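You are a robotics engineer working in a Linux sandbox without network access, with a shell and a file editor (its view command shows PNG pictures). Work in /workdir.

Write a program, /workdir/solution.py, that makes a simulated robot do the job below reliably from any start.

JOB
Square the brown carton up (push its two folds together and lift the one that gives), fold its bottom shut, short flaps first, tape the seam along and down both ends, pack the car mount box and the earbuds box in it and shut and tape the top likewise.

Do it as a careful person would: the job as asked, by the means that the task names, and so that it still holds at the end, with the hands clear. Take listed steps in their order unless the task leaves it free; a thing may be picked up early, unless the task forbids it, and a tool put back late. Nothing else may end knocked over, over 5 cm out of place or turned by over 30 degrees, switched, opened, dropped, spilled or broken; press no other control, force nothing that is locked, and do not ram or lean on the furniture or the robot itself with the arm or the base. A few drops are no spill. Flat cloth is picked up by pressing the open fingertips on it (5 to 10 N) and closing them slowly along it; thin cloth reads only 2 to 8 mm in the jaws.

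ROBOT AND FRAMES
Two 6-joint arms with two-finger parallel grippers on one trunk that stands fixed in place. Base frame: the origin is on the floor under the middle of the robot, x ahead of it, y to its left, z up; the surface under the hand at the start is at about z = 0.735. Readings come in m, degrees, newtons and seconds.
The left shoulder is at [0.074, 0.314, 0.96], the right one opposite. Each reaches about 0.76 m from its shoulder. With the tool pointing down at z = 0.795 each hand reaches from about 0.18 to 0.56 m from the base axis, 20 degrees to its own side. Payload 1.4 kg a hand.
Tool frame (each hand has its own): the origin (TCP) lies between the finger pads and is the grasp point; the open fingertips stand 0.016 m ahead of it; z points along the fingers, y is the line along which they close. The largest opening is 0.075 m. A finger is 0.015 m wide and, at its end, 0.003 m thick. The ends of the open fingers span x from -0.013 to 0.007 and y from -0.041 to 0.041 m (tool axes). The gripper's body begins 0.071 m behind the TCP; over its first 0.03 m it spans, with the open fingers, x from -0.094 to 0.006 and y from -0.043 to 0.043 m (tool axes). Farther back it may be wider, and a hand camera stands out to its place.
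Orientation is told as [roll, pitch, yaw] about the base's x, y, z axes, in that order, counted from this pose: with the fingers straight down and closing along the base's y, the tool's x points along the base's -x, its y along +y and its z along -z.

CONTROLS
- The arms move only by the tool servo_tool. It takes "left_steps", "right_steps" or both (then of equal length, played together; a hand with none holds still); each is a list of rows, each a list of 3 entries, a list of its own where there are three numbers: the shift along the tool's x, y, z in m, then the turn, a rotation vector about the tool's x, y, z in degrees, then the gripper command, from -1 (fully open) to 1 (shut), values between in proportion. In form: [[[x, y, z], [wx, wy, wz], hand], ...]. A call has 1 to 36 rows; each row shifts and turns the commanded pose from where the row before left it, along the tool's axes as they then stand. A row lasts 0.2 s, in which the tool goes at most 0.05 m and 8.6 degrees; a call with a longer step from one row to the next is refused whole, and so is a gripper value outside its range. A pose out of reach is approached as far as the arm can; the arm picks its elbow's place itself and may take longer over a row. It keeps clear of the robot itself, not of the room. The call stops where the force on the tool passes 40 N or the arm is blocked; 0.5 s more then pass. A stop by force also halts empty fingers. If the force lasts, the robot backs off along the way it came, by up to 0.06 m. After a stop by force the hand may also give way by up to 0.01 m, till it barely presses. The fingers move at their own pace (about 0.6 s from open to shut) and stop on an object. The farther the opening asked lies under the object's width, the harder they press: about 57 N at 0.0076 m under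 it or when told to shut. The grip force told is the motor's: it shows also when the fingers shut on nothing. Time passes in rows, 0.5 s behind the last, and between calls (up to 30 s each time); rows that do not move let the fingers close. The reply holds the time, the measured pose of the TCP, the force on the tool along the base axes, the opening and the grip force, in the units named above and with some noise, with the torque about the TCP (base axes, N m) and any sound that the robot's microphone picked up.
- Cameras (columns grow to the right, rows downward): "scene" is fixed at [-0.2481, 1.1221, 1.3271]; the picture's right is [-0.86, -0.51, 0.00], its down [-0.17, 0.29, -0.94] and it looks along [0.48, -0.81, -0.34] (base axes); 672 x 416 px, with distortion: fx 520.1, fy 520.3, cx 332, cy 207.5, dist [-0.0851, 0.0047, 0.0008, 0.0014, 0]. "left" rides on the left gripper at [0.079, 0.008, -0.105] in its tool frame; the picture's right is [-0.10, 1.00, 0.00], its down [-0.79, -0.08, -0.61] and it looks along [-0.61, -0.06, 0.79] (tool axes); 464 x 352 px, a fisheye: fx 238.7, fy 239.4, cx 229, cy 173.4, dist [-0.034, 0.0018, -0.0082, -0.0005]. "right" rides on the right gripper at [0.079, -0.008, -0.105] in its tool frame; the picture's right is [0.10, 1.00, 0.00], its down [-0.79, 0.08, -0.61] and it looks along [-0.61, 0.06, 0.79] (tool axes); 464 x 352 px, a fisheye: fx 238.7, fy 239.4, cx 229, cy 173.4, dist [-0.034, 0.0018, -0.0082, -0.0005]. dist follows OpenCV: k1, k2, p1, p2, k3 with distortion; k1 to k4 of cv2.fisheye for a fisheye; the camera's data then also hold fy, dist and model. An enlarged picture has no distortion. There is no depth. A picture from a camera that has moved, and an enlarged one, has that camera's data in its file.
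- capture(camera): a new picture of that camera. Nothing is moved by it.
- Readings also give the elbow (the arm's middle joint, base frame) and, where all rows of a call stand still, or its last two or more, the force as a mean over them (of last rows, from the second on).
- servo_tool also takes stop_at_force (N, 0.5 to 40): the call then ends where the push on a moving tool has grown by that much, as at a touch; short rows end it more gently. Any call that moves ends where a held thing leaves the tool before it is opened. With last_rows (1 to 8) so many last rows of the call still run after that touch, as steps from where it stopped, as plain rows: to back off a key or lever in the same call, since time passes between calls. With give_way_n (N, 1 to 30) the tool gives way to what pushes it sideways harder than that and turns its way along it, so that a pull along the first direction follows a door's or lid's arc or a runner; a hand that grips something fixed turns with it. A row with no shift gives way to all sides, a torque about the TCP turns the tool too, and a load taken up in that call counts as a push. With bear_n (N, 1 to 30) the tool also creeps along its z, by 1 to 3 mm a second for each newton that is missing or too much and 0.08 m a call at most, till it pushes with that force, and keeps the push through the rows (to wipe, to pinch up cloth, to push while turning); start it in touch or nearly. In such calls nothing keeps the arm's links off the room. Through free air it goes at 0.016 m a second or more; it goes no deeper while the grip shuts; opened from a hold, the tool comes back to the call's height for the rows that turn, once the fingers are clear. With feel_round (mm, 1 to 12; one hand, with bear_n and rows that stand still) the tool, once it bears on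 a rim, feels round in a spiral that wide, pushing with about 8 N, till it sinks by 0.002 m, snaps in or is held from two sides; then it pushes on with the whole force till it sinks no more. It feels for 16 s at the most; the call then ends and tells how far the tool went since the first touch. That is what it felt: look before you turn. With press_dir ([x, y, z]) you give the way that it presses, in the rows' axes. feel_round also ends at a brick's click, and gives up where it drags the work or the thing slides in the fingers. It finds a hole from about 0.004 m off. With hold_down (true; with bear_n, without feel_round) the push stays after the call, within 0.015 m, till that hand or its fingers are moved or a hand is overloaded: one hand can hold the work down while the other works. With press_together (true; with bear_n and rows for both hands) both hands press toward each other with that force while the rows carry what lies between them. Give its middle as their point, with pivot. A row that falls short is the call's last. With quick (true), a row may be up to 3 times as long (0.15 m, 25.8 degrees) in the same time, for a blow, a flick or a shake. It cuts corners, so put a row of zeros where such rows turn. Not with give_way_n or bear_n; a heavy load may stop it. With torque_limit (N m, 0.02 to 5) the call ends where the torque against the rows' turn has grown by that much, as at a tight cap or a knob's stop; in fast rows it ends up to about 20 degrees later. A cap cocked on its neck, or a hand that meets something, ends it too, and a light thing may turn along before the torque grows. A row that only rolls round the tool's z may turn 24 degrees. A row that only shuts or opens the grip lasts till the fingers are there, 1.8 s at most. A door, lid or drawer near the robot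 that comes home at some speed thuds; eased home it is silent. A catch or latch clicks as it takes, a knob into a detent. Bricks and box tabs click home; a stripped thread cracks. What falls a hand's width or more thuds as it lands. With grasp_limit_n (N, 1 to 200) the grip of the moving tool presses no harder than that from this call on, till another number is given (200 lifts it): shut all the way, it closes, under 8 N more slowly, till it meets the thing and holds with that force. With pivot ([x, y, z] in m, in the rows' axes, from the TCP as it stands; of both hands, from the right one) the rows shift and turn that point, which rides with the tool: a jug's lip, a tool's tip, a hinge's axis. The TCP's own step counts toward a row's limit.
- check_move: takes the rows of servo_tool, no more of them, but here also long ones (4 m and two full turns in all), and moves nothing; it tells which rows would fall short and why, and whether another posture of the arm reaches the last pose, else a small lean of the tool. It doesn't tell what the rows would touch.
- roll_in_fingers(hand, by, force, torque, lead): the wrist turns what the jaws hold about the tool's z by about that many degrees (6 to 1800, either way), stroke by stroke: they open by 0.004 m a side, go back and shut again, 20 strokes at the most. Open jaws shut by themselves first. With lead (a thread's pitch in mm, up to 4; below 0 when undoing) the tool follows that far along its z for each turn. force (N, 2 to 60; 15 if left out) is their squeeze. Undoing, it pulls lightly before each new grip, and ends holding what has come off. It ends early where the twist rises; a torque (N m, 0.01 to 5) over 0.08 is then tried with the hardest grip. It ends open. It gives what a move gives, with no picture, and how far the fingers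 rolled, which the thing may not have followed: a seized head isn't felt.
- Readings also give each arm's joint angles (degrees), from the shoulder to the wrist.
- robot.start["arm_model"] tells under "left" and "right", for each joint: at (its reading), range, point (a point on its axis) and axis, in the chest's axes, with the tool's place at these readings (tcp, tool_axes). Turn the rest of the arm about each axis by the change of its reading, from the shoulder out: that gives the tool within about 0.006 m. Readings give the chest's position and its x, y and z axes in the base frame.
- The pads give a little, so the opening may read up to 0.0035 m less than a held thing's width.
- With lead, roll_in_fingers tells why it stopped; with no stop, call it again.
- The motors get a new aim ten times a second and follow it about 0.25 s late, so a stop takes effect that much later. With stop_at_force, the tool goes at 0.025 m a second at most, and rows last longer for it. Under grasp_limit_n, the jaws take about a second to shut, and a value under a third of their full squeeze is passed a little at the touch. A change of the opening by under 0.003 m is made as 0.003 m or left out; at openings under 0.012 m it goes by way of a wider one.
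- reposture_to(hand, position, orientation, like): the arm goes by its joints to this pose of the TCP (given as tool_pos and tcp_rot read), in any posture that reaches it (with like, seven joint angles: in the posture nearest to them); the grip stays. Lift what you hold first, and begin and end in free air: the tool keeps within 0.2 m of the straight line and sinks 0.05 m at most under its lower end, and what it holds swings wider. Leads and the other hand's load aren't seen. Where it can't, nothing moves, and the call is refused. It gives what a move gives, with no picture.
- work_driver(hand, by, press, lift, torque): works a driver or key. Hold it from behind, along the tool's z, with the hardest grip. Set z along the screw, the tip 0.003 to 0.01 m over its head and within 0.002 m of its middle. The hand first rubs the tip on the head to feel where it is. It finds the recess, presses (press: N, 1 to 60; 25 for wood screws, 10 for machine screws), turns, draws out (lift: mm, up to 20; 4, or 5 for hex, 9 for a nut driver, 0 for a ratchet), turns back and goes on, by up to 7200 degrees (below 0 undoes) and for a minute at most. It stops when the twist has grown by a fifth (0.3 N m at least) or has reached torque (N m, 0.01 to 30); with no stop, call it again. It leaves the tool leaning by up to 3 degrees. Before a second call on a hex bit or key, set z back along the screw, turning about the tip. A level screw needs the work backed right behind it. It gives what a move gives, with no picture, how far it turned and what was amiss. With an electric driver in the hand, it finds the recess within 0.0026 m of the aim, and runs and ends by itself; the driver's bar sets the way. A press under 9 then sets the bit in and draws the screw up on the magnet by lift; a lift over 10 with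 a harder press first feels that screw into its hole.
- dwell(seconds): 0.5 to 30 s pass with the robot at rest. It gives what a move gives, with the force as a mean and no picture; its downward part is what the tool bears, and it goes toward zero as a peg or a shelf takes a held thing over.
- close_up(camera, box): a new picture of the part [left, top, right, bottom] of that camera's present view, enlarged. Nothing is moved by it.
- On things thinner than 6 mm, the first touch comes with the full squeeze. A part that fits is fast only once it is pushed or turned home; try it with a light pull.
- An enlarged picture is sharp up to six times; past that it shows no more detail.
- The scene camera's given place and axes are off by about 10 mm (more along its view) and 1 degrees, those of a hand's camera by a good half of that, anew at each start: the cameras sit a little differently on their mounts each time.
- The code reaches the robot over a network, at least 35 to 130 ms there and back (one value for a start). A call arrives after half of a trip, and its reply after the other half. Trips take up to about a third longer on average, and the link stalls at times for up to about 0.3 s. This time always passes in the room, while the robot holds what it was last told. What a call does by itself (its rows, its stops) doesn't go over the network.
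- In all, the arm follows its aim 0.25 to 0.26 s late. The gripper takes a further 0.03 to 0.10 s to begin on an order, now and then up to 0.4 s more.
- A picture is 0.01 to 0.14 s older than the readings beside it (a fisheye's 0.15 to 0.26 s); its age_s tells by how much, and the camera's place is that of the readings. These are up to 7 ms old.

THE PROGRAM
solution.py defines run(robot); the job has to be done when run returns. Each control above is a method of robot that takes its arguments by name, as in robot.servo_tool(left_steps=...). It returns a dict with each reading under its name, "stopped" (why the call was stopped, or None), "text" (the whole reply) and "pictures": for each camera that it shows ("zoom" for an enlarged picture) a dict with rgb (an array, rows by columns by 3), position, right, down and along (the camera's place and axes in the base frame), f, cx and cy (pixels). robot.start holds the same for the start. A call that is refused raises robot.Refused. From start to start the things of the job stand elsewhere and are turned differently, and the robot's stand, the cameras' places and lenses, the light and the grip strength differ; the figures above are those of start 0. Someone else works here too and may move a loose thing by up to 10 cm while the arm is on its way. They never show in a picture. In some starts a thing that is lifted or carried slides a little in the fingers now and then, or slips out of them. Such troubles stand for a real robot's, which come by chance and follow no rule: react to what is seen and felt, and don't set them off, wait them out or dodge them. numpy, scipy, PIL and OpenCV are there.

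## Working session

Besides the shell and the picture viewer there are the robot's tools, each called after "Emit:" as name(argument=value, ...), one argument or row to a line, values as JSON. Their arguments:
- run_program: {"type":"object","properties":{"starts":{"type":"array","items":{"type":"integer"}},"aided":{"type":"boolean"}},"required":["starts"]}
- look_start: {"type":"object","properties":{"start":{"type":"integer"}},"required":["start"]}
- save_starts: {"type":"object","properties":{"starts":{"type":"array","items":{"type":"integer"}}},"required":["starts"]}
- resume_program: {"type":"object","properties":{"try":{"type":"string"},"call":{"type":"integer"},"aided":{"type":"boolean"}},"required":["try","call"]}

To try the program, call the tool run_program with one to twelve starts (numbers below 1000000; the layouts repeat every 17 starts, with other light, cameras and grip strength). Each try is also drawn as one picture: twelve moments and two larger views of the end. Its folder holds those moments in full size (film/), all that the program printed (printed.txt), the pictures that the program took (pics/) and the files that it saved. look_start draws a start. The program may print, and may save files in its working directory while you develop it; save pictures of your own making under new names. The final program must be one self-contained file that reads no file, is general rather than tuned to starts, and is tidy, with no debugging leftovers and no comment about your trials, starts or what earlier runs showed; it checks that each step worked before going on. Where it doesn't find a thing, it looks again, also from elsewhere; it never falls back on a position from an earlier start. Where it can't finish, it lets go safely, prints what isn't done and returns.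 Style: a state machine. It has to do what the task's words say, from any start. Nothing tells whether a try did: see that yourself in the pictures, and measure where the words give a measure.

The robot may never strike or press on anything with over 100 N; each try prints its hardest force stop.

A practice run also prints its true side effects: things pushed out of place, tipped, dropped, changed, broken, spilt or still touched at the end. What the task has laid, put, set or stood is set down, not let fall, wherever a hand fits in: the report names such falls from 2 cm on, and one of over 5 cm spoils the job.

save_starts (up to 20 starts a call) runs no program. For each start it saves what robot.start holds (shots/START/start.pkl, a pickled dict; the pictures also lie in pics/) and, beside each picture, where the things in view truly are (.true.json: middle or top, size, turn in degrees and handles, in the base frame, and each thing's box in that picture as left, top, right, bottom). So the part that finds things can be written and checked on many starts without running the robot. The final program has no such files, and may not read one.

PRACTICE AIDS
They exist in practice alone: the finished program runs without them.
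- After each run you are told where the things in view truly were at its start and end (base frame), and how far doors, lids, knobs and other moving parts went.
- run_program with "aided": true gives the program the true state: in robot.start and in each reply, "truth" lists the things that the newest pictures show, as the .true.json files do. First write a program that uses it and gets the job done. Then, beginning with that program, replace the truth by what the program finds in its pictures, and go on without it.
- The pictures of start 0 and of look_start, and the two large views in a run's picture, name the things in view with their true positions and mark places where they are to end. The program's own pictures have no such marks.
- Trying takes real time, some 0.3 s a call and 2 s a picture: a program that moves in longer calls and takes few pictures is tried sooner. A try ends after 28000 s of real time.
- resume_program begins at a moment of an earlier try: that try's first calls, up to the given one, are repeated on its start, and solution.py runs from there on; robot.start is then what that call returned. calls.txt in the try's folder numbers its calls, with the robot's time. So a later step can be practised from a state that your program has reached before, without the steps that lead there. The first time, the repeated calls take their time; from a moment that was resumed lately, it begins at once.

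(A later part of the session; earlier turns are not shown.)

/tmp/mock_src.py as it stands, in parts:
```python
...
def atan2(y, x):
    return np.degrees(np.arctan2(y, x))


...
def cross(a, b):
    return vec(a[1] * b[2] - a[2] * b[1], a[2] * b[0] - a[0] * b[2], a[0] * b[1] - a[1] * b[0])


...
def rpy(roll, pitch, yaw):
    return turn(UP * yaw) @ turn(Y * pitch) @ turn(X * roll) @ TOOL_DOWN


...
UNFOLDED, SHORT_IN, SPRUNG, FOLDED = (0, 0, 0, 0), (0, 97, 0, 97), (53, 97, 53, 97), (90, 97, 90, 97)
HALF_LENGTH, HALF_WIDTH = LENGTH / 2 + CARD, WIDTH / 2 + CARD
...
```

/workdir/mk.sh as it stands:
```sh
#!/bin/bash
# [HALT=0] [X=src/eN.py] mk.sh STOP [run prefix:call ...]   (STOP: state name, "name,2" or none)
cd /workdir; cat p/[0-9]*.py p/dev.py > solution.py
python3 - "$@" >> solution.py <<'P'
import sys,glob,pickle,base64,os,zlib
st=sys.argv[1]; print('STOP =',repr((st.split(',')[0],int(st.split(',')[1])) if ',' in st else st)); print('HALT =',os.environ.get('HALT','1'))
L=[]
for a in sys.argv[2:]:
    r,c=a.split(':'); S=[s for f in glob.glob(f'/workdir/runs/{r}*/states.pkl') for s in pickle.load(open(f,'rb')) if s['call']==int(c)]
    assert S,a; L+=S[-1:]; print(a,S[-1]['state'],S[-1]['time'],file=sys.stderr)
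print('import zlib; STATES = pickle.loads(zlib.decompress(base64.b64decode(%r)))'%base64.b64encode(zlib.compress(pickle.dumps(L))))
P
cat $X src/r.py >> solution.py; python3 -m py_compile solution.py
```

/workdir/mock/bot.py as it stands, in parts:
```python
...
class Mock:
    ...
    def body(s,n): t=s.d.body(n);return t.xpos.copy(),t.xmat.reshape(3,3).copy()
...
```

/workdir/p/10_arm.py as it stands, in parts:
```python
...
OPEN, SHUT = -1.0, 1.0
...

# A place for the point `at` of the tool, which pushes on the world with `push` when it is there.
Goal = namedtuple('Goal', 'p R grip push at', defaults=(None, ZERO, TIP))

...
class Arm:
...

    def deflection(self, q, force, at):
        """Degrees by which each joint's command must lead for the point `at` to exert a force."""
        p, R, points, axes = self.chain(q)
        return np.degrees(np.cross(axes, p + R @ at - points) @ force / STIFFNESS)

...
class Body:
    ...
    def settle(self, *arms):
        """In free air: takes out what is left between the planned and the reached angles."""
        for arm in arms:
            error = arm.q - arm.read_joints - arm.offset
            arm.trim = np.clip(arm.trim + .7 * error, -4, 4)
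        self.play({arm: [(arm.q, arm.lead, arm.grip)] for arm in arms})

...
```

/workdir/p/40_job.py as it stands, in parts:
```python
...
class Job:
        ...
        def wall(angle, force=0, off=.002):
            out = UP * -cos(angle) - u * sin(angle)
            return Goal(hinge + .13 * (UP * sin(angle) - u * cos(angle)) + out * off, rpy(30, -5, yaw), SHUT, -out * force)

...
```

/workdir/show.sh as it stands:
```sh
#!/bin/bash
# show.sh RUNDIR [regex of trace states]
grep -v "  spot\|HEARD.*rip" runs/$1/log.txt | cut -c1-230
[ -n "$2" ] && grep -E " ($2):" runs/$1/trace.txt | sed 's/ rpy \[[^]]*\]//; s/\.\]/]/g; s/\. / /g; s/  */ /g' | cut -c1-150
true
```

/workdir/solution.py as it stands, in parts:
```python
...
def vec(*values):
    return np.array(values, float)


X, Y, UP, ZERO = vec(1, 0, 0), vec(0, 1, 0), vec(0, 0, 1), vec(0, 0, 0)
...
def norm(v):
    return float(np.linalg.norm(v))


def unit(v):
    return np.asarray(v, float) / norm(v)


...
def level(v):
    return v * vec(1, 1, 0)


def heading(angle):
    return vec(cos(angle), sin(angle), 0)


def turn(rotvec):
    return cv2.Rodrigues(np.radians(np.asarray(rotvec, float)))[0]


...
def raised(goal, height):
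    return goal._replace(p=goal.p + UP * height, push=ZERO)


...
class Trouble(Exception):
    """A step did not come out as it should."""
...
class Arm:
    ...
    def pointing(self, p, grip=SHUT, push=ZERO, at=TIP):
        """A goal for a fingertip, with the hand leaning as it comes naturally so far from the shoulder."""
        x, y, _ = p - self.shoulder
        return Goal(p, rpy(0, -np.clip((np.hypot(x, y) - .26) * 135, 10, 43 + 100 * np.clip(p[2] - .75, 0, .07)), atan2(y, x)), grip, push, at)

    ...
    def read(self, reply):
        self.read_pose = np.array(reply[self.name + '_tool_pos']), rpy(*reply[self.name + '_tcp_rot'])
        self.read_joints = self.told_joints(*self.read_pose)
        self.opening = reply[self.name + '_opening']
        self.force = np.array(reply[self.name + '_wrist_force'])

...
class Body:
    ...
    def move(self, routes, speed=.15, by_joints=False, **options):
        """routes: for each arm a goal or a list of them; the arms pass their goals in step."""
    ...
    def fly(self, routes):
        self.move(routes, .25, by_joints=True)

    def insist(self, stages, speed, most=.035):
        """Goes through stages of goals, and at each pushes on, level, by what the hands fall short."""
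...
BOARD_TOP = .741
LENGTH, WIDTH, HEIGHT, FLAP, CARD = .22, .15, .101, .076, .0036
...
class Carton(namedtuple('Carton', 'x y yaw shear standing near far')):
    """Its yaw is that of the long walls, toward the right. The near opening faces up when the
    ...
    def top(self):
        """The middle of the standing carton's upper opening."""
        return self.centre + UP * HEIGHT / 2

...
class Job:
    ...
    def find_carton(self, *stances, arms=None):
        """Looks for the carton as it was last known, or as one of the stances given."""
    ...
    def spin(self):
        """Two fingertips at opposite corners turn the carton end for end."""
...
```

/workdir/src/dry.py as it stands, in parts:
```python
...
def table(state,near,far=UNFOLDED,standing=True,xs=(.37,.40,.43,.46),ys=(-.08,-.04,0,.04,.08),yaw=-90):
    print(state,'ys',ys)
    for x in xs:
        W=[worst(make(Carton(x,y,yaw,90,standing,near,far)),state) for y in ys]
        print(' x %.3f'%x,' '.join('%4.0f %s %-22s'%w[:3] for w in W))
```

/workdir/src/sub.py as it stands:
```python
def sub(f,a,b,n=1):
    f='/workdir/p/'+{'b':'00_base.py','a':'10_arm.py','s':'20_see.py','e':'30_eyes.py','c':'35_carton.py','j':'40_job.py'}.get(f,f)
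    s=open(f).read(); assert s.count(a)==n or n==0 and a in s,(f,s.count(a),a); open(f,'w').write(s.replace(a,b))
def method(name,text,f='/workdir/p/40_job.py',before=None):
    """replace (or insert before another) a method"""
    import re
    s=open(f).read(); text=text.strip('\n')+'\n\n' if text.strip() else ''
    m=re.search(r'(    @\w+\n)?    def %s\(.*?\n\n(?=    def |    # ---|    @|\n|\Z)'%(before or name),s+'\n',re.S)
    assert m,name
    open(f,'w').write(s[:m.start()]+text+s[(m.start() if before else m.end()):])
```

```bash
cd /workdir && ./show.sh 074_start3 "fold_short_flaps|fold_long_flaps|fold|roll"
```

```text
== fold_short_flaps t=600 call 380
  see #389 q=0.75 (0.411 -0.044 yaw -95 sh 88 UP (0, 97, 0, 97)) 0.8s TRUE [ 0.412 -0.043  0.793] yaw 84 top [-0. -0.  1.] wall 88 {'kb': 90, 'fb': 90, 'lb': 90, 'lt': 101, 'rb': 90, 'rt': 101}
== fold_long_flaps t=623 call 389
  see #409 q=0.78 (0.410 -0.045 yaw -96 sh 88 UP (53, 97, 53, 97)) 3.0s TRUE [ 0.412 -0.044  0.793] yaw 83 top [-0.  0.  1.] wall 88 {'kb': 90, 'kt': 53, 'fb': 90, 'ft': 53, 'lb': 90, 'lt': 101, 'rb': 90, 'rt': 101}
== tape t=657 call 409
  see #413 q=0.78 (0.406 -0.045 yaw -98 sh 89 UP (90, 97, 90, 97)) 0.3s TRUE [ 0.413 -0.044  0.793] yaw 83 top [ 0. -0.  1.] wall 88 {'kb': 90, 'kt': 91, 'fb': 90, 'ft': 90, 'lb': 90, 'lt': 101, 'rb': 90, 'rt': 101}
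HEARD 713.9 snap
  see #459 q=0.76 (0.410 -0.047 yaw -96 sh 89 UP (90, 97, 90, 97)) 0.5s TRUE [ 0.413 -0.044  0.793] yaw 83 top [-0.  0.  1.] wall 88 {'kb': 90, 'kt': 90, 'fb': 90, 'ft': 91, 'lb': 90, 'lt': 101, 'rb': 90, 'rt': 101}
== spin t=738 call 459
  see #466 q=0.85 (0.440 -0.023 yaw -3 sh 88 UP (90, 97, 90, 97)) 0.5s TRUE [ 0.446 -0.024  0.793] yaw 177 top [-0.  0.  1.] wall 88 {'kb': 90, 'kt': 90, 'fb': 90, 'ft': 91, 'lb': 90, 'rb': 90, 'rt': 101}
  see #473 q=0.80 (0.517 -0.026 yaw 48 sh 88 UP (90, 97, 90, 97)) 0.5s TRUE [ 0.52  -0.024  0.793] yaw -133 top [ 0. -0.  1.] wall 88 {'kb': 90, 'kt': 90, 'fb': 90, 'ft': 91, 'lb': 90, 'lt': 101, 'rb': 90, 'rt': 100}
  see #480 q=0.69 (0.473 -0.022 yaw 74 sh 90 UP (90, 97, 90, 97)) 0.5s TRUE [ 0.475 -0.022  0.793] yaw -106 top [-0.  0.  1.] wall 88 {'kb': 90, 'kt': 90, 'fb': 90, 'ft': 91, 'lb': 90, 'lt': 101, 'rb': 90, 'rt': 100}
  see #487 q=0.69 (0.473 -0.019 yaw 74 sh 87 UP (90, 97, 90, 97)) 0.5s TRUE [ 0.475 -0.022  0.793] yaw -106 top [-0.  0.  1.] wall 88 {'kb': 90, 'kt': 90, 'fb': 90, 'ft': 91, 'lb': 90, 'lt': 101, 'rb': 90, 'rt': 100}
  see #494 q=0.68 (0.474 -0.018 yaw 74 sh 87 UP (90, 97, 90, 97)) 0.5s TRUE [ 0.475 -0.022  0.793] yaw -106 top [-0.  0.  1.] wall 88 {'kb': 90, 'kt': 90, 'fb': 90, 'ft': 91, 'lb': 90, 'lt': 101, 'rb': 90, 'rt': 100}
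TROUBLE t=794 call 494 the carton does not turn round
#381 t=602 fold_short_flaps:1232 l n=6 p [0.423 0.103 0.958] err [-1 -1 1] rot [-0 -0 0] F [-2 -0 1] o 0.000 L4/0
#381 t=602 fold_short_flaps:1232 r n=6 p [ 0.397 -0.189 0.957] err [2 0 1] rot [ 0 -0 -1] F [4 0 1] o 0.000 L4/1
#382 t=603 fold_short_flaps:1233 l n=2 p [0.424 0.102 0.899] err [-0 -2 2] rot [-0 -0 0] F [-2 2 1] o 0.000 L5/0
#382 t=603 fold_short_flaps:1233 r n=2 p [ 0.395 -0.189 0.899] err [1 0 3] rot [ 0 -1 -0] F [2 0 3] o 0.000 L5/0
#383 t=606 fold_short_flaps:1234 l n=11 p [0.413 0.012 0.84 ] err [-2 -2 -7] rot [-0 1 -0] F [-4 4 2] o 0.000 L28/6
#383 t=606 fold_short_flaps:1234 r n=11 p [ 0.399 -0.1 0.844] err [-5 -1 -4] rot [ 0 1 -0] F [-3 -3 2] o 0.000 L24/5
#384 t=608 fold_short_flaps:1237 l n=6 p [0.412 0.049 0.789] err [ -5 18 -13] rot [4 2 1] F [-3 -2 5] o 0.000 L32/5
#384 t=608 fold_short_flaps:1237 r n=6 p [ 0.391 -0.136 0.791] err [-11 -19 -10] rot [-4 3 -2] F [0 4 2] o 0.000 L27/5
#386 t=622 fold_short_flaps:1240 l n=11 p [0.421 0.086 0.954] err [-2 -3 -3] rot [ 0 0 -0] F [-1 -0 -3] o 0.000 L14/1
#386 t=622 fold_short_flaps:1240 r n=11 p [ 0.399 -0.173 0.958] err [3 1 2] rot [-0 -1 -0] F [-1 2 -3] o 0.000 L7/0
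#390 t=626 fold_long_flaps:1278 l n=7 p [ 0.287 -0.062 0.938] err [ 0 -0 1] rot [ 0 0 -0] F [ 2 -3 1] o 0.000 L6/1
#390 t=626 fold_long_flaps:1278 r n=7 p [ 0.522 -0.077 0.946] err [ 2 -1 2] rot [-0 -0 -1] F [-4 -0 -1] o 0.000 L3/0
#391 t=628 fold_long_flaps:1279 l n=4 p [ 0.309 -0.065 0.835] err [ 2 -1 -3] rot [ 0 -0 -0] F [-0 -0 3] o 0.000 L1/0
#391 t=628 fold_long_flaps:1279 r n=4 p [ 0.515 -0.077 0.908] err [ 1 -1 3] rot [ 0 -0 -0] F [0 0 2] o 0.000 L8/0
#392 t=629 fold_long_flaps:1280 l n=1 p [ 0.308 -0.065 0.834] err [ 1 -1 -3] rot [ 0 -0 -0] F [ 0 -1 -1] o 0.000 L3/0
#392 t=629 fold_long_flaps:1280 r n=1 p [ 0.515 -0.076 0.905] err [ 0 -0 0] rot [ 0 -0 -0] F [-2 -2 1] o 0.000 L8/0
#393 t=630 fold:1272 r n=3 p [ 0.493 -0.073 0.909] err [3 0 4] rot [ 1 -1 -0] F [7 2 1] o 0.000 L12/1
#393 t=630 fold:1272 l n=3 p [ 0.328 -0.072 0.842] err [-0 -6 5] rot [-1 -0 -1] F [-3 3 0] o 0.000 L9/1
#394 t=631 fold:1273 r n=2 p [ 0.463 -0.069 0.901] err [-7 2 -5] rot [0 2 0] F [ 7 -2 4] o 0.000 L50/10
#394 t=631 fold:1273 l n=2 p [ 0.33 -0.071 0.843] err [ 3 -5 6] rot [-1 -1 -0] F [-7 3 2] o 0.000 L44/8
#395 t=632 fold:1273 r n=2 p [ 0.451 -0.07 0.896] err [-1 -0 -4] rot [-1 -0 0] F [11 0 2] o 0.000 L57/12
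#395 t=632 fold:1273 l n=2 p [ 0.329 -0.072 0.843] err [ 1 -6 5] rot [-1 -0 -1] F [-6 3 1] o 0.000 L32/6
#396 t=633 fold:1273 r n=2 p [ 0.45 -0.07 0.892] err [12 -2 5] rot [-1 -3 -1] F [ 3 -2 6] o 0.000 L73/15
#396 t=633 fold:1273 l n=2 p [ 0.328 -0.072 0.843] err [ 1 -6 5] rot [-1 -0 -0] F [-4 2 -1] o 0.000 L18/3
#397 t=634 fold:1273 r n=2 p [ 0.442 -0.069 0.887] err [15 -2 0] rot [-1 -3 -1] F [ 9 -0 3] o 0.000 L61/13
#397 t=634 fold:1273 l n=2 p [ 0.328 -0.072 0.843] err [ 1 -6 5] rot [-1 -0 -0] F [-4 2 1] o 0.000 L18/3
#398 t=636 fold:1274 r n=4 p [ 0.446 -0.072 0.849] err [21 -5 -1] rot [-2 -4 -2] F [-1 -0 7] o 0.000 L59/12
#398 t=636 fold:1274 l n=4 p [ 0.324 -0.07 0.838] err [-4 -4 1] rot [-0 0 -1] F [0 1 1] o 0.000 L8/1
#399 t=638 fold_long_flaps:1284 l n=8 p [ 0.3 -0.012 0.91 ] err [-2 -1 5] rot [-0 -0 -0] F [-6 2 -2] o 0.000 L3/0
#399 t=638 fold_long_flaps:1284 r n=8 p [ 0.448 -0.07 0.848] err [ 1 2 -2] rot [ 0 0 -0] F [-4 -2 9] o 0.000 L44/8
#400 t=639 fold:1272 l n=3 p [ 0.335 -0.016 0.911] err [ 3 -2 6] rot [-0 -1 0] F [-6 2 -1] o 0.000 L5/0
#400 t=639 fold:1272 r n=3 p [ 0.447 -0.07 0.848] err [ 1 2 -1] rot [-0 0 0] F [3 1 9] o 0.000 L49/9
#401 t=640 fold:1273 l n=2 p [ 0.359 -0.017 0.906] err [ 8 -1 1] rot [ 0 -2 0] F [-8 1 -0] o 0.000 L38/8
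#401 t=640 fold:1273 r n=2 p [ 0.444 -0.069 0.847] err [-3 3 -3] rot [0 1 0] F [ 3 -3 11] o 0.000 L77/16
#402 t=642 fold:1273 l n=2 p [ 0.366 -0.017 0.902] err [-3 1 2] rot [ 1 1 -0] F [-10 1 2] o 0.000 L37/7
#402 t=642 fold:1273 r n=2 p [ 0.445 -0.07 0.847] err [-1 2 -2] rot [-0 1 0] F [-0 -2 11] o 0.000 L65/12
#403 t=643 fold:1273 l n=3 p [ 0.386 -0.02 0.886] err [-1 -0 -0] rot [1 1 0] F [-9 3 3] o 0.000 L30/5
#403 t=643 fold:1273 r n=3 p [ 0.445 -0.07 0.847] err [-1 2 -2] rot [-0 0 0] F [ 1 -0 10] o 0.000 L56/10
#404 t=644 fold:1274 l n=4 p [ 0.387 -0.014 0.846] err [-9 6 -5] rot [2 2 0] F [ 3 -1 12] o 0.000 L48/8
#404 t=644 fold:1274 r n=4 p [ 0.449 -0.072 0.848] err [ 3 -0 -1] rot [-0 -0 -0] F [-3 2 7] o 0.000 L35/6
#406 t=655 fold_long_flaps:1288 l n=7 p [ 0.357 -0.02 0.969] err [-6 -3 6] rot [-1 -0 -0] F [-2 1 -2] o 0.000 L11/0
#406 t=655 fold_long_flaps:1288 r n=7 p [ 0.463 -0.07 0.967] err [4 1 4] rot [-0 -1 -0] F [3 1 0] o 0.000 L6/0
#425 t=687 roll:1346 r n=6 p [ 0.386 -0.207 0.8 ] err [ 1 -0 -2] rot [-0 0 -0] F [ 0 -0 -1] o 0.022 L16/3
#426 t=688 roll:1346 r n=3 p [ 0.388 -0.183 0.802] err [ 1 -1 1] rot [-0 -0 0] F [-0 -0 -1] o 0.022 L23/5
#427 t=690 roll:1346 r n=2 p [ 0.391 -0.167 0.804] err [3 2 5] rot [-0 -1 1] F [ 1 -8 -2] o 0.022 L32/8
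#428 t=690 roll:1346 r n=2 p [ 0.389 -0.167 0.816] err [1 2 2] rot [-0 -1 1] F [-0 -5 -8] o 0.022 L35/8
#429 t=692 roll:1346 r n=2 p [ 0.388 -0.167 0.834] err [-0 2 0] rot [-0 -0 1] F [-1 -4 -8] o 0.022 L36/9
#430 t=693 roll:1346 r n=2 p [ 0.388 -0.161 0.854] err [-1 8 6] rot [ 1 -0 1] F [-0 -5 -4] o 0.022 L34/7
#431 t=694 roll:1346 r n=2 p [ 0.389 -0.16 0.862] err [-3 6 2] rot [ 1 -0 1] F [ 2 0 -8] o 0.022 L34/6
#432 t=695 roll:1346 r n=3 p [ 0.397 -0.151 0.863] err [ 3 -1 4] rot [-0 -1 -0] F [ 2 -1 -3] o 0.022 L36/7
#433 t=696 roll:1346 r n=2 p [ 0.395 -0.145 0.86 ] err [ 3 -5 0] rot [-1 -0 -0] F [-1 -2 -2] o 0.022 L6/1
#434 t=697 roll:1346 r n=3 p [ 0.399 -0.125 0.858] err [ 5 -10 -1] rot [-1 -1 -1] F [-2 -3 1] o 0.022 L24/6
#435 t=698 roll:1346 r n=3 p [ 0.402 -0.091 0.859] err [ 5 -9 -1] rot [-1 -0 -1] F [-1 -3 0] o 0.022 L24/6
#436 t=700 roll:1346 r n=3 p [ 0.404 -0.065 0.859] err [ 5 -10 -1] rot [-1 -0 -1] F [-1 -5 -1] o 0.022 L24/6
#439 t=707 roll:1346 r n=4 p [ 0.407 -0.028 0.859] err [ 4 -9 -0] rot [-1 -0 -1] F [-0 -3 1] o 0.022 L28/7
#440 t=708 roll:1346 r n=4 p [0.414 0.012 0.86 ] err [ 5 -9 0] rot [-1 -0 -1] F [-2 -3 -1] o 0.022 L29/8
#441 t=710 roll:1346 r n=3 p [0.418 0.042 0.859] err [ 5 -8 0] rot [-1 -0 -1] F [-1 -4 0] o 0.022 L29/8
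#442 t=710 roll:1346 r n=2 p [0.422 0.061 0.86 ] err [ 6 -9 0] rot [-1 -0 -1] F [ 0 -3 1] o 0.022 L30/8
#443 t=712 roll:1346 r n=2 p [0.411 0.078 0.855] err [-4 7 -4] rot [0 1 1] F [ 2 6 -2] o 0.022 L24/4
#444 t=713 roll:1346 r n=2 p [0.422 0.086 0.855] err [-2 -4 -4] rot [-1 1 0] F [ 0 2 -2] o 0.022 L34/7
#445 t=714 roll:1346 r n=3 p [0.427 0.11 0.856] err [-2 -8 -7] rot [-1 0 0] F [ 1 3 -1] o 0.022 L30/7
```

```bash
cd /workdir && grep " spin:" runs/074_start3/trace.txt | sed 's/\.\]/]/g; s/\. / /g; s/  */ /g' | cut -c1-150 | awk 'NR%8>=3 && NR%8<=6' | head -24
```

```text
#461 t=742 spin:1402 l n=3 p [0.528 0.027 0.85 ] rpy [ 0 -38 -30] err [-3 -1 4] rot [ 0 -0 0] F [-2 1 2] o 0.000 L11/1
#461 t=742 spin:1402 r n=3 p [ 0.292 -0.12 0.848] rpy [ 0 -10 38] err [2 2 2] rot [0 0 0] F [ 0 -1 2] o 0.000 L8/0
#462 t=746 spin:1403 l n=18 p [0.347 0.063 0.852] rpy [ 2 -16 -40] err [6 2 7] rot [ 1 -2 1] F [2 3 1] o 0.000 L8/1
#462 t=746 spin:1403 r n=18 p [ 0.528 -0.114 0.845] rpy [ -0 -32 21] err [-1 -3 -0] rot [-1 1 -1] F [-4 -2 1] o 0.000 L9/1
#468 t=754 spin:1402 l n=3 p [0.59 0.023 0.847] rpy [ -0 -45 -27] err [-0 0 1] rot [0 0 0] F [ 0 -1 2] o 0.000 L8/0
#468 t=754 spin:1402 r n=3 p [ 0.292 -0.067 0.846] rpy [ 0 -10 45] err [ 1 2 -0] rot [-0 0 0] F [-0 -0 2] o 0.000 L6/0
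#469 t=758 spin:1403 l n=18 p [0.38 0.099 0.851] rpy [ 0 -16 -32] err [-1 -3 5] rot [ 0 -0 0] F [ 4 -2 -0] o 0.000 L6/0
#469 t=758 spin:1403 r n=18 p [ 0.484 -0.156 0.846] rpy [ -0 -24 19] err [-5 -4 -0] rot [-1 2 -1] F [-3 -2 1] o 0.000 L11/2
#475 t=766 spin:1402 l n=3 p [0.576 0.121 0.85 ] rpy [ 0 -39 -19] err [-0 2 4] rot [0 0 0] F [ 2 -0 2] o 0.000 L9/0
#475 t=766 spin:1402 r n=3 p [ 0.457 -0.171 0.846] rpy [ 0 -21 18] err [-1 -0 0] rot [0 0 0] F [-1 -0 2] o 0.000 L6/1
#476 t=770 spin:1403 l n=18 p [0.426 0.105 0.853] rpy [ 2 -22 -28] err [3 4 8] rot [ 1 -1 1] F [-0 1 1] o 0.000 L6/1
#476 t=770 spin:1403 r n=18 p [ 0.533 -0.153 0.846] rpy [ -0 -31 17] err [ 2 -1 0] rot [-0 0 -0] F [-4 -1 1] o 0.000 L4/0
#482 t=778 spin:1402 l n=3 p [0.46 0.134 0.851] rpy [ 0 -24 -22] err [-1 0 5] rot [ 0 -0 0] F [ 2 -0 1] o 0.000 L7/0
#482 t=778 spin:1402 r n=3 p [ 0.485 -0.177 0.847] rpy [ 0 -24 16] err [1 1 2] rot [0 0 0] F [ 0 -1 1] o 0.000 L9/0
#483 t=780 spin:1403 l n=10 p [0.38 0.103 0.85 ] rpy [ 0 -16 -31] err [-2 1 5] rot [ 0 -0 0] F [ 1 -0 -0] o 0.000 L5/0
#483 t=780 spin:1403 r n=10 p [ 0.491 -0.152 0.847] rpy [ 0 -26 19] err [ 3 -0 2] rot [-0 0 -0] F [-3 -1 1] o 0.000 L5/0
#489 t=788 spin:1402 l n=3 p [0.461 0.138 0.849] rpy [ 0 -23 -22] err [-2 1 4] rot [0 0 0] F [-3 0 0] o 0.000 L6/0
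#489 t=788 spin:1402 r n=3 p [ 0.488 -0.175 0.846] rpy [ 0 -24 17] err [ 4 -1 0] rot [0 0 0] F [0 1 3] o 0.000 L9/0
#490 t=790 spin:1403 l n=10 p [0.382 0.101 0.85 ] rpy [ 0 -16 -31] err [ 0 -0 4] rot [ 0 -1 0] F [ 4 -2 -1] o 0.000 L6/0
#490 t=790 spin:1403 r n=10 p [ 0.494 -0.151 0.849] rpy [ 0 -26 19] err [5 1 3] rot [ 0 -0 -0] F [-1 -1 0] o 0.000 L6/0
```

View /workdir/runs/074_start3/film.png

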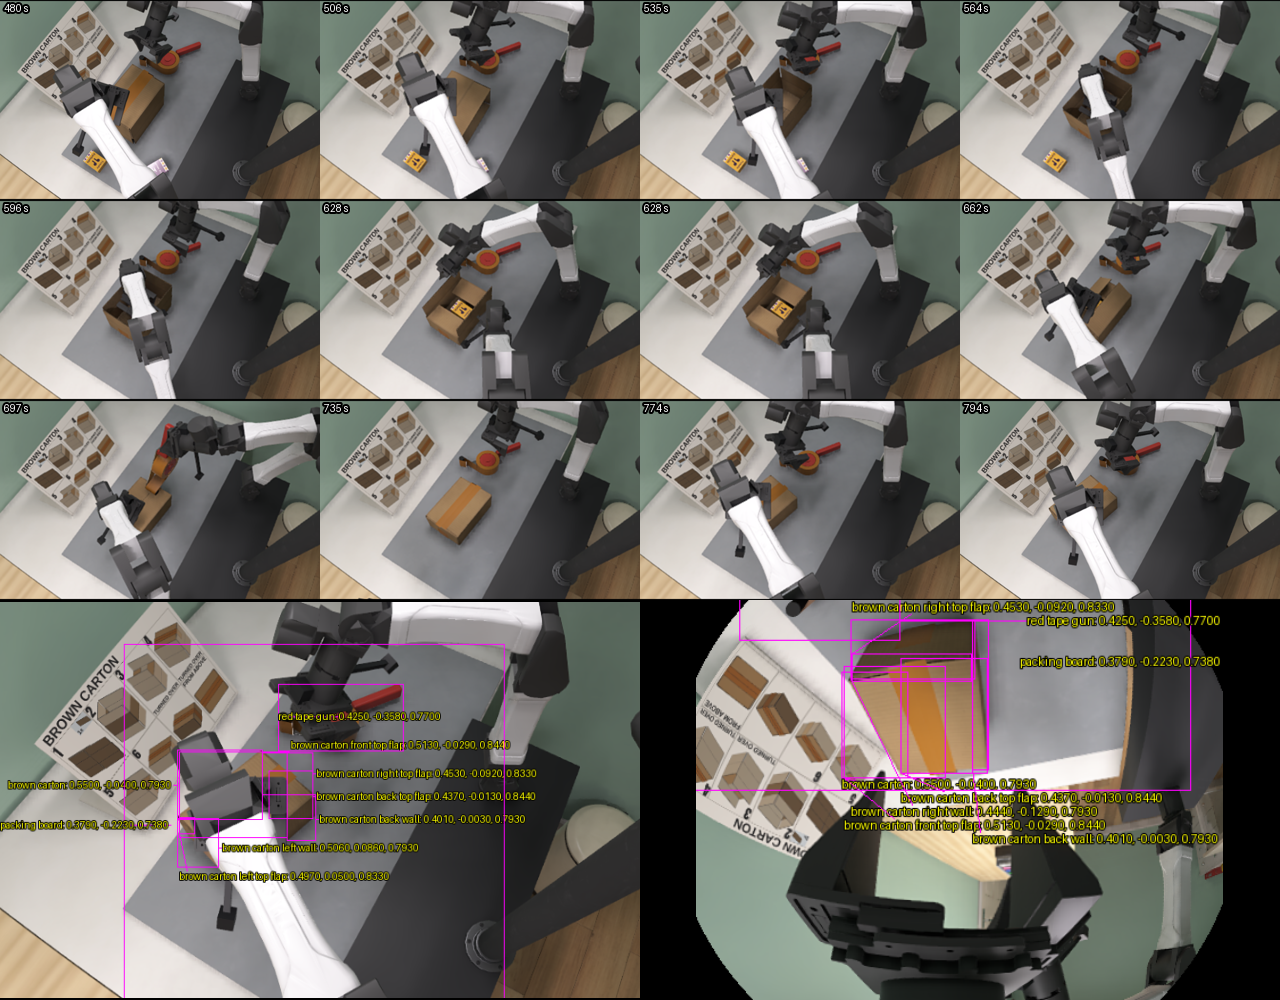

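```bash
cd /workdir && cat > /tmp/e.py <<'E'
exec(open('/workdir/src/sub.py').read())
method('place_flat', '''    def slide(self, step, handle, height):
        """Two fingertips press on the carton, `handle` to either side of its middle, and slide it
        by a step (x, y, yaw)."""
        carton = self.carton
        middle = level(carton.centre) + UP * height

        def spot(arm, share):
            return middle + vec(*step[:2], 0) * share + turn(UP * step[2] * share) @ handle * arm.side

        def finger(arm, share, force=0, drag=0):
            ahead = unit(spot(arm, share + .01) - spot(arm, share))
            return arm.pointing(spot(arm, share), push=ahead * drag - UP * force)

        self.body.fly({arm: raised(finger(arm, 0), .06) for arm in self.arms})
        self.body.move({arm: [finger(arm, 0), finger(arm, 0, 5)] for arm in self.arms}, .1)
        self.body.move({arm: [finger(arm, share, 5, 2) for share in np.linspace(0, 1, 7)] for arm in self.arms}, .07)
        self.body.insist([{arm: finger(arm, 1, 5, 2) for arm in self.arms}], .04)
        self.body.move({arm: [finger(arm, 1, force) for force in (5, 3.5, 2, 1, 0)] + [raised(finger(arm, 1), .06)]
                        for arm in self.arms})
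        self.carton = Carton(*(step + carton[:3]), *carton[3:])

    def place_flat(self):
        """Slides the flat carton to where both hands reach it well."""
        for _ in range(7):
            flat = self.find_carton()
            step = vec(self.bench[0], self.bench[1] - .11, -90) - flat[:3]
            if (abs(step) < (.018, .02, 7)).all():
                return 'square'
            if abs(step[2]) > 20:       # its corners swing wide, and must stay clear of what is behind the board
                step[0] = min(step[0], self.board[0] + .025 - flat.x)
            step *= min(1, 45 / (abs(step[2]) + 1), .15 / norm(step[:2]))
            way = heading(90 - step[2] / 2)
            self.slide(step, way / max(abs(way @ flat.left) / .165, abs(way @ flat.away) / .1, 1 / .145), BOARD_TOP + .012)
        raise Trouble('the flat carton does not slide into place')
''')
method('spin', '''    def spin(self):
        """Turns the carton end for end."""
        for _ in range(6):
            carton = self.carton
            step = vec(self.bench[0], 0, 90) - carton[:3]
            if (abs(step) < (.025, .035, 9)).all():
                self.carton = carton._replace(yaw=carton.yaw - 180)
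                return 'tape'
            step = np.clip(step, (-.04, -.04, -95), (.04, .04, 95))
            corners = [carton.left * along + carton.away * across for along in (-.096, .096) for across in (-.06, .06)]
            self.slide(step, max(corners, key=lambda corner: turn(UP * step[2] / 2) @ corner @ Y), carton.top[2] + CARD / 2)
            self.find_carton()
        raise Trouble('the carton does not turn round')
''')
E
python3 /tmp/e.py; ./mk.sh turn_over 074_start3:459 066_start3:203; sed -i "s/^STOP = .*/STOP = 'tape'/" solution.py
```

```text
074_start3:459 spin 737.7
066_start3:203 spin 361.3
```

Emit:
resume_program(
  try="066_start3",
  call=203,
  aided=true,
)

```text
start 3: the program ran to its end; ended at 381 s after 15 calls; force stops 0; side effects: none; picture: runs/075_start3/film.png
truly, at the start (base frame, m): brown carton middle [0.328, -0.148, 0.743], turned -90.0 degrees; car mount box middle [0.257, 0.044, 0.765], turned -131.0 degrees; brown carton inside top [0.284, -0.148, 0.819], turned -90.0 degrees; earbuds box middle [0.46, 0.151, 0.757], turned 121.0 degrees; brown carton back wall middle [0.329, -0.298, 0.752], turned to 178.0 degrees (shut 90.0, open 0.0); packing board middle [0.378, -0.223, 0.738], turned -90.0 degrees; brown carton back bottom flap middle [0.24, -0.298, 0.752], turned to 0.0 degrees (shut 90.0, open 0.0); brown carton back top flap middle [0.417, -0.297, 0.752], turned to 0.0 degrees (shut 90.0, open 0.0); brown carton left wall middle [0.328, -0.113, 0.749], turned to 2.0 degrees (shut 90.0, open 0.0); brown carton front bottom flap middle [0.24, -0.148, 0.743], turned to 0.0 degrees (shut 90.0, open 0.0); brown carton front top flap middle [0.417, -0.148, 0.743], turned to 0.0 degrees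 (shut 90.0, open 0.0); brown carton left bottom flap middle [0.243, -0.113, 0.749], turned to 0.0 degrees (shut 90.0, open 0.0); brown carton left top flap middle [0.413, -0.112, 0.749], turned to 0.0 degrees (shut 90.0, open 0.0); short pink lead middle [0.419, 0.588, 0.737]; narrow pink plug middle [0.502, 0.569, 0.739], turned -90.0 degrees; short blue lead middle [0.419, 0.673, 0.737]
truly, at the end (base frame, m): brown carton middle [0.478, 0.01, 0.867], turned -66.0 degrees; car mount box middle [0.243, 0.14, 0.765], turned -30.0 degrees; brown carton inside top [0.548, 0.042, 0.912], turned -66.0 degrees; earbuds box middle [0.462, 0.219, 0.757], turned 86.0 degrees; brown carton front bottom flap middle [0.513, 0.026, 0.918], turned to 90.3 degrees (shut 90.0, open 0.0); brown carton left bottom flap middle [0.517, 0.106, 0.913], turned to 90.8 degrees (shut 90.0, open 0.0); brown carton right bottom flap middle [0.581, -0.027, 0.913], turned to 91.3 degrees (shut 90.0, open 0.0); brown carton left wall middle [0.503, 0.141, 0.867], turned to 87.6 degrees (shut 90.0, open 0.0); brown carton back bottom flap middle [0.586, 0.053, 0.918], turned to 90.2 degrees (shut 90.0, open 0.0); brown carton right wall middle [0.595, -0.062, 0.867], turned to 87.6 degrees (shut 90.0, open 0.0); brown carton front top flap middle [0.478, 0.01, 0.779], turned to -0.1 degrees (shut 90.0, open 0.0); packing board middle [0.379, -0.222, 0.738], turned -90.0 degrees; brown carton left top flap middle [0.503, 0.14, 0.782], turned to 1.3 degrees (shut 90.0, open 0.0); brown carton back wall middle [0.62, 0.068, 0.867], turned to 92.4 degrees (shut 90.0, open 0.0); brown carton right top flap middle [0.595, -0.063, 0.782], turned to -0.0 degrees (shut 90.0, open 0.0); red tape gun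 middle [0.425, -0.36, 0.77], turned 55.0 degrees
truly, parts that move: brown carton back wall turns from 90 (shut) to 0 (open) degrees: 178 at the start, 92.4 to 178 on the way, 92.4 at the end; brown carton back bottom flap turns from 90 (shut) to 0 (open) degrees: 0 at the start, 0 to 90.4 on the way, 90.2 at the end; brown carton back top flap turns from 90 (shut) to 0 (open) degrees: 0 at the start, 0 to 11.7 on the way, 7 at the end; brown carton left wall turns from 90 (shut) to 0 (open) degrees: 2 at the start, 2 to 87.6 on the way, 87.6 at the end; brown carton front bottom flap turns from 90 (shut) to 0 (open) degrees: 0 at the start, 0 to 90.4 on the way, 90.3 at the end; brown carton front top flap turns from 90 (shut) to 0 (open) degrees: 0 at the start, -4 to 2.4 on the way, -0.1 at the end; brown carton left bottom flap turns from 90 (shut) to 0 (open) degrees: 0 at the start, 0 to 90.9 on the way, 90.8 at the end; brown carton left top flap turns from 90 (shut) to 0 (open) degrees: 0 at the start, 0 to 1.3 on the way, 1.3 at the end
```

Emit:
resume_program(
  try="074_start3",
  call=459,
  aided=true,
)

```text
start 3: the program ran to its end; ended at 761 s after 13 calls; force stops 0; side effects: carton front top is still touched; picture: runs/076_start3/film.png
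truly, at the start (base frame, m): brown carton middle [0.328, -0.148, 0.743], turned -90.0 degrees; car mount box middle [0.257, 0.044, 0.765], turned -131.0 degrees; brown carton inside top [0.284, -0.148, 0.819], turned -90.0 degrees; earbuds box middle [0.46, 0.151, 0.757], turned 121.0 degrees; brown carton back wall middle [0.329, -0.298, 0.752], turned to 178.0 degrees (shut 90.0, open 0.0); packing board middle [0.378, -0.223, 0.738], turned -90.0 degrees; brown carton back bottom flap middle [0.24, -0.298, 0.752], turned to 0.0 degrees (shut 90.0, open 0.0); brown carton back top flap middle [0.417, -0.297, 0.752], turned to 0.0 degrees (shut 90.0, open 0.0); brown carton left wall middle [0.328, -0.113, 0.749], turned to 2.0 degrees (shut 90.0, open 0.0); brown carton front bottom flap middle [0.24, -0.148, 0.743], turned to 0.0 degrees (shut 90.0, open 0.0); brown carton front top flap middle [0.417, -0.148, 0.743], turned to 0.0 degrees (shut 90.0, open 0.0); brown carton left bottom flap middle [0.243, -0.113, 0.749], turned to 0.0 degrees (shut 90.0, open 0.0); brown carton left top flap middle [0.413, -0.112, 0.749], turned to 0.0 degrees (shut 90.0, open 0.0); short pink lead middle [0.419, 0.588, 0.737]; narrow pink plug middle [0.502, 0.569, 0.739], turned -90.0 degrees; short blue lead middle [0.419, 0.673, 0.737]
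truly, at the end (base frame, m): brown carton middle [0.5, -0.008, 0.793], turned 154.0 degrees; brown carton left top flap middle [0.597, 0.028, 0.833], turned to 101.1 degrees (shut 90.0, open 0.0); brown carton front top flap middle [0.517, 0.027, 0.844], turned to 90.6 degrees (shut 90.0, open 0.0); brown carton left wall middle [0.632, 0.013, 0.793], turned to 87.6 degrees (shut 90.0, open 0.0); brown carton back top flap middle [0.546, 0.098, 0.844], turned to 90.4 degrees (shut 90.0, open 0.0); brown carton front bottom flap middle [0.517, 0.027, 0.743], turned to 90.0 degrees (shut 90.0, open 0.0); brown carton right wall middle [0.431, 0.112, 0.793], turned to 87.6 degrees (shut 90.0, open 0.0); brown carton right top flap middle [0.465, 0.097, 0.833], turned to 100.2 degrees (shut 90.0, open 0.0); brown carton back wall middle [0.563, 0.133, 0.793], turned to 92.4 degrees (shut 90.0, open 0.0); carton leaflet middle [0.786, -0.094, 0.868], turned -85.0 degrees; packing board middle [0.379, -0.223, 0.738], turned -90.0 degrees; red tape gun middle [0.425, -0.358, 0.77], turned 55.0 degrees
truly, parts that move: brown carton back wall turns from 90 (shut) to 0 (open) degrees: 178 at the start, 92.4 to 178 on the way, 92.4 at the end; brown carton back bottom flap turns from 90 (shut) to 0 (open) degrees: 0 at the start, 0 to 90.1 on the way, 90 at the end; brown carton back top flap turns from 90 (shut) to 0 (open) degrees: 0 at the start, -0.1 to 90.6 on the way, 90.4 at the end; brown carton left wall turns from 90 (shut) to 0 (open) degrees: 2 at the start, 2 to 87.6 on the way, 87.6 at the end; brown carton front bottom flap turns from 90 (shut) to 0 (open) degrees: 0 at the start, 0 to 90 on the way, 90 at the end; brown carton front top flap turns from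 90 (shut) to 0 (open) degrees: 0 at the start, 0 to 90.6 on the way, 90.6 at the end; brown carton left bottom flap turns from 90 (shut) to 0 (open) degrees: 0 at the start, 0 to 89.9 on the way, 89.7 at the end; brown carton left top flap turns from 90 (shut) to 0 (open) degrees: 0 at the start, 0 to 167.3 on the way, 101.1 at the end
```

```bash
cd /workdir && ./show.sh 075_start3 "slide" | head -40; ./show.sh 076_start3 slide | head -40
```

```text
== spin t=362 call 203
  see #212 q=0.00 (0.435 -0.023 yaw 8 sh 93 UP (90, 97, 90, 97)) 0.7s TRUE [0.549 0.039 0.867] yaw -66 top [-0. -0. -1.] wall 88 {'kb': 90, 'fb': 90, 'lb': 91, 'lt': 1, 'rb': 91}
  see #215 q=0.00 (0.435 -0.023 yaw 8 sh 93 UP (90, 97, 90, 97)) 0.7s TRUE [0.549 0.039 0.867] yaw -66 top [-0. -0. -1.] wall 88 {'kb': 90, 'fb': 90, 'lb': 91, 'lt': 1, 'rb': 91}
  see #218 q=0.00 (0.435 -0.023 yaw 8 sh 93 UP (90, 97, 90, 97)) 0.8s TRUE [0.549 0.039 0.867] yaw -66 top [-0. -0. -1.] wall 88 {'kb': 90, 'kt': 7, 'fb': 90, 'lb': 91, 'lt': 1, 'rb': 91}
TROUBLE t=380 call 218 the carton is not seen as it should stand
#204 t=363 slide:1100 l n=6 p [0.493 0.036 0.977] err [ 1 1 -3] rot [0 0 0] F [-1 1 0] o 0.000 L6/1
#204 t=363 slide:1100 r n=6 p [ 0.381 -0.164 0.977] err [-1 -2 -3] rot [-0 0 0] F [-1 -2 0] o 0.000 L4/0
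#205 t=365 slide:1101 l n=5 p [0.492 0.037 0.919] err [ 0 1 -1] rot [ 0 -0 0] F [-2 2 7] o 0.000 L44/8
#205 t=365 slide:1101 r n=5 p [ 0.382 -0.165 0.92 ] err [-0 -3 -0] rot [-0 0 -0] F [ 2 0 11] o 0.000 L20/3
#206 t=370 slide:1102 l n=19 p [0.318 0.018 0.905] err [-14 -5 -14] rot [-0 3 -0] F [ 2 -2 -0] o 0.000 L7/1
#206 t=370 slide:1102 r n=19 p [ 0.536 -0.077 0.922] err [-3 -8 2] rot [-1 1 -1] F [-2 -4 6] o 0.000 L35/4
#207 t=370 slide:1103 l n=1 p [0.318 0.018 0.905] err [-14 -5 -14] rot [-0 3 -1] F [ 2 -2 -1] o 0.000 L7/1
#207 t=370 slide:1103 r n=1 p [ 0.536 -0.077 0.922] err [-3 -7 2] rot [-1 1 -1] F [-3 -4 5] o 0.000 L35/4
#208 t=371 slide:1103 l n=1 p [0.318 0.018 0.905] err [-14 -5 -14] rot [-0 3 -1] F [ 2 -1 0] o 0.000 L7/1
#208 t=371 slide:1103 r n=1 p [ 0.54 -0.072 0.922] err [-0 -8 2] rot [-1 -0 -1] F [-4 -5 6] o 0.000 L37/5
#209 t=374 slide:1104 l n=8 p [0.332 0.021 0.982] err [ 0 -2 2] rot [-0 -1 0] F [-2 1 -2] o 0.000 L4/0
#209 t=374 slide:1104 r n=8 p [ 0.543 -0.075 0.986] err [ 5 -6 7] rot [-0 -1 -0] F [-5 -2 -2] o 0.000 L4/0
== spin t=738 call 459
  see #469 q=0.84 (0.497 0.028 yaw -49 sh 89 UP (90, 97, 90, 97)) 0.5s TRUE [0.5   0.027 0.793] yaw 132 top [-0.  0.  1.] wall 88 {'kt': 90, 'ft': 91, 'lb': 90, 'lt': 101, 'rt': 100}
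TEXT 760.8 ['right hand out of reach, approached as far as the arm can: row 16 (row 16: the arm would meet the other arm; short by 0.006 m and 1.0 degrees)']
TROUBLE t=761 call 472 a pose was out of reach
#460 t=740 slide:1100 l n=5 p [0.478 0.039 0.913] err [-3 -3 5] rot [-0 -0 0] F [-6 3 -1] o 0.000 L9/1
#460 t=740 slide:1100 r n=5 p [ 0.343 -0.137 0.911] err [ 3 -2 4] rot [ 0 -0 0] F [ 0 -1 2] o 0.000 L9/0
#461 t=741 slide:1101 l n=5 p [0.472 0.044 0.845] err [-8 2 -2] rot [1 1 0] F [ 2 -1 6] o 0.000 L34/6
#461 t=741 slide:1101 r n=5 p [ 0.34 -0.136 0.846] err [-0 -1 -1] rot [-0 1 -0] F [-0 -1 5] o 0.000 L16/1
#462 t=746 slide:1102 l n=19 p [0.323 0.053 0.84 ] err [-18 -3 -7] rot [-0 4 -0] F [ 1 -0 -1] o 0.000 L7/1
#462 t=746 slide:1102 r n=19 p [ 0.525 -0.085 0.848] err [ -5 -16 1] rot [-2 2 -1] F [-5 -6 6] o 0.000 L35/4
#463 t=747 slide:1103 l n=1 p [0.323 0.053 0.84 ] err [-18 -3 -7] rot [-0 4 -0] F [ 2 -1 -1] o 0.000 L7/1
#463 t=747 slide:1103 r n=1 p [ 0.525 -0.085 0.848] err [ -4 -15 0] rot [-2 2 -1] F [-4 -6 7] o 0.000 L34/4
#464 t=748 slide:1103 l n=2 p [0.323 0.053 0.84 ] err [-18 -3 -7] rot [-0 4 -0] F [ 1 -1 -0] o 0.000 L7/1
#464 t=748 slide:1103 r n=2 p [ 0.531 -0.076 0.848] err [ -2 -20 0] rot [-3 1 -1] F [-7 -5 5] o 0.000 L38/4
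#465 t=748 slide:1103 l n=1 p [0.323 0.053 0.84 ] err [-18 -3 -7] rot [-0 4 -0] F [ 2 -0 -1] o 0.000 L7/1
#465 t=748 slide:1103 r n=1 p [ 0.532 -0.074 0.848] err [ 1 -23 1] rot [-4 1 -2] F [-2 -6 7] o 0.000 L40/4
#466 t=751 slide:1104 l n=8 p [0.34 0.058 0.912] err [-1 2 4] rot [ 0 -0 0] F [ 0 -0 -1] o 0.000 L11/0
#466 t=751 slide:1104 r n=8 p [ 0.534 -0.073 0.911] err [ 5 -4 4] rot [-1 -1 -0] F [ 1 0 -2] o 0.000 L12/0
#470 t=755 slide:1100 l n=6 p [0.475 0.139 0.912] err [-3 -2 4] rot [0 0 0] F [-3 1 0] o 0.000 L8/1
#470 t=755 slide:1100 r n=6 p [ 0.516 -0.08 0.909] err [0 3 1] rot [-0 0 0] F [-3 -2 0] o 0.000 L4/0
#471 t=757 slide:1101 l n=4 p [0.469 0.144 0.844] err [-9 3 -4] rot [1 2 0] F [ 2 -1 5] o 0.000 L24/4
#471 t=757 slide:1101 r n=4 p [ 0.513 -0.084 0.848] err [-3 -1 0] rot [-0 1 -0] F [ 2 -0 7] o 0.000 L45/7
#472 t=761 slide:1102 l n=19 p [0.338 0.002 0.839] err [-10 30 -8] rot [2 5 3] F [-3 4 1] o 0.000 L34/5
#472 t=761 slide:1102 r n=19 p [ 0.582 -0.016 0.85 ] err [ 16 -44 2] rot [-2 1 -4] F [-3 -5 5] o 0.000 L0/0
```

```bash
cd /workdir; cat > /tmp/e.py <<'E'
exec(open('/workdir/src/sub.py').read())
method('spin', '''    def spin(self):
        """Two fingertips at opposite corners turn the carton end for end, and keep it in the middle."""
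        for _ in range(7):
            carton = self.carton
            to_go, astray = 90 - carton.yaw, vec(self.bench[0], 0, 0) - level(carton.top)
            if abs(to_go) < 8 and (abs(astray) < (.03, .05, 1)).all():
                self.carton = carton._replace(yaw=carton.yaw - 180)
                return 'tape'
            angle = np.clip(to_go + 5 * np.sign(to_go), -98, 98) if abs(to_go) >= 8 else -50
            walls = [(heading(carton.yaw + 90 * k), *(HALF_LENGTH, HALF_WIDTH)[::1 - 2 * (k % 2)]) for k in range(4)]
            out, spot = max(((out, out * depth + cross(UP, out) * np.sign(angle) * (span - .034))
                             for out, depth, span in walls), key=lambda wall: turn(UP * angle / 2) @ unit(wall[1]) @ Y)
            middles = [carton.top]
            for share in np.linspace(0, 1, 9)[1:]:
                way = turn(UP * angle * share) @ out
                middles.append(middles[-1] + way * np.clip(way @ (carton.top + astray - middles[-1]), -.008, .008))

            def peg(arm, k, off=0):
                turned = turn(UP * angle * k / 8) * arm.side
                return arm.against(middles[k] + turned @ (spot + out * off), turned @ out)

            self.body.fly({arm: raised(peg(arm, 0, .02), .07) for arm in self.arms})
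            self.body.move({arm: peg(arm, 0, .02) for arm in self.arms})
            self.body.settle(*self.arms)
            self.body.move({arm: [peg(arm, k) for k in range(9)] for arm in self.arms}, .07)
            self.body.move({arm: [peg(arm, 8, .02), raised(peg(arm, 8, .02), .07)] for arm in self.arms})
            self.find_carton(Carton(*middles[-1][:2], carton.yaw + angle, *carton[3:]))
        raise Trouble('the carton does not turn round')
''')
sub('a', '''    def deflection(self''', '''    def against(self, rim, out, depth=.025):
        """A goal for the shut fingers to touch a wall from outside, `depth` below this point of its rim."""
        x, y, _ = rim - self.shoulder
        R = rpy(0, -max(22, (np.hypot(x, y) - .5) * 380), atan2(y, x))
        outline = np.linspace(*SHUT_FINGERS, 40).reshape(-1, 3) @ R.T
        return Goal(rim - out * (outline[outline[:, 2] < depth] @ out).min() - UP * depth, R, SHUT)

    def deflection(self''')
sub('a', '''
# A place for the point''', '''# The corners of the shut fingers at their tip and at their root, counted from the tip.
SHUT_FINGERS = (vec((.006, -.003, 0), (.006, .003, 0), (-.011, -.003, -.002), (-.011, .003, -.002)),
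                vec((.006, -.031, -.074), (.006, .031, -.074), (-.088, -.029, -.073), (-.088, .029, -.073)))

# A place for the point''')
E
python3 /tmp/e.py; cat > /tmp/a.py <<'E'
exec(open('/workdir/src/dry.py').read())
table('spin',FOLDED,xs=(.37,.40,.43,.46,.49))
table('spin',FOLDED,FOLDED,xs=(.37,.40,.43,.46,.49))
E
python3 /tmp/a.py; ./mk.sh tape 074_start3:459 066_start3:203
```

```text
spin ys (-0.08, -0.04, 0, 0.04, 0.08)
 x 0.370  -37 l spin:575                -28 l spin:575                -23 l spin:575                  4 l spin:575                 14 r spin:575              
 x 0.400  -44 l spin:575                -46 l spin:575                -38 l spin:575                -21 l spin:575                 11 r spin:575              
 x 0.430  -49 l spin:575                -39 l spin:575                -46 l spin:575                -27 l spin:575                -13 l spin:575              
 x 0.460  -43 r spin:575                -48 l spin:575                -47 l spin:575                -42 l spin:575                -32 l spin:575              
 x 0.490  -41 r spin:575                -48 r spin:575                -43 l spin:575                -50 l spin:575                -48 l spin:575              
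spin ys (-0.08, -0.04, 0, 0.04, 0.08)
 x 0.370  -13 l spin:575                  2 r spin:578                  2 r spin:576                  2 r spin:578                  2 r spin:576              
 x 0.400  -21 l spin:575                -22 l spin:575                -14 l spin:575                  2 r spin:576                  2 r spin:578              
 x 0.430  -25 l spin:575                -16 l spin:575                -22 l spin:575                  2 r spin:576                  2 r spin:576              
 x 0.460  -20 r spin:575                -24 l spin:575                -24 l spin:575                -18 l spin:575                  3 l spin:576              
 x 0.490  -18 r spin:575                -24 r spin:575                -19 l spin:575                -26 l spin:575                -24 l spin:575              074_start3:459 spin 737.7
066_start3:203 spin 361.3
```

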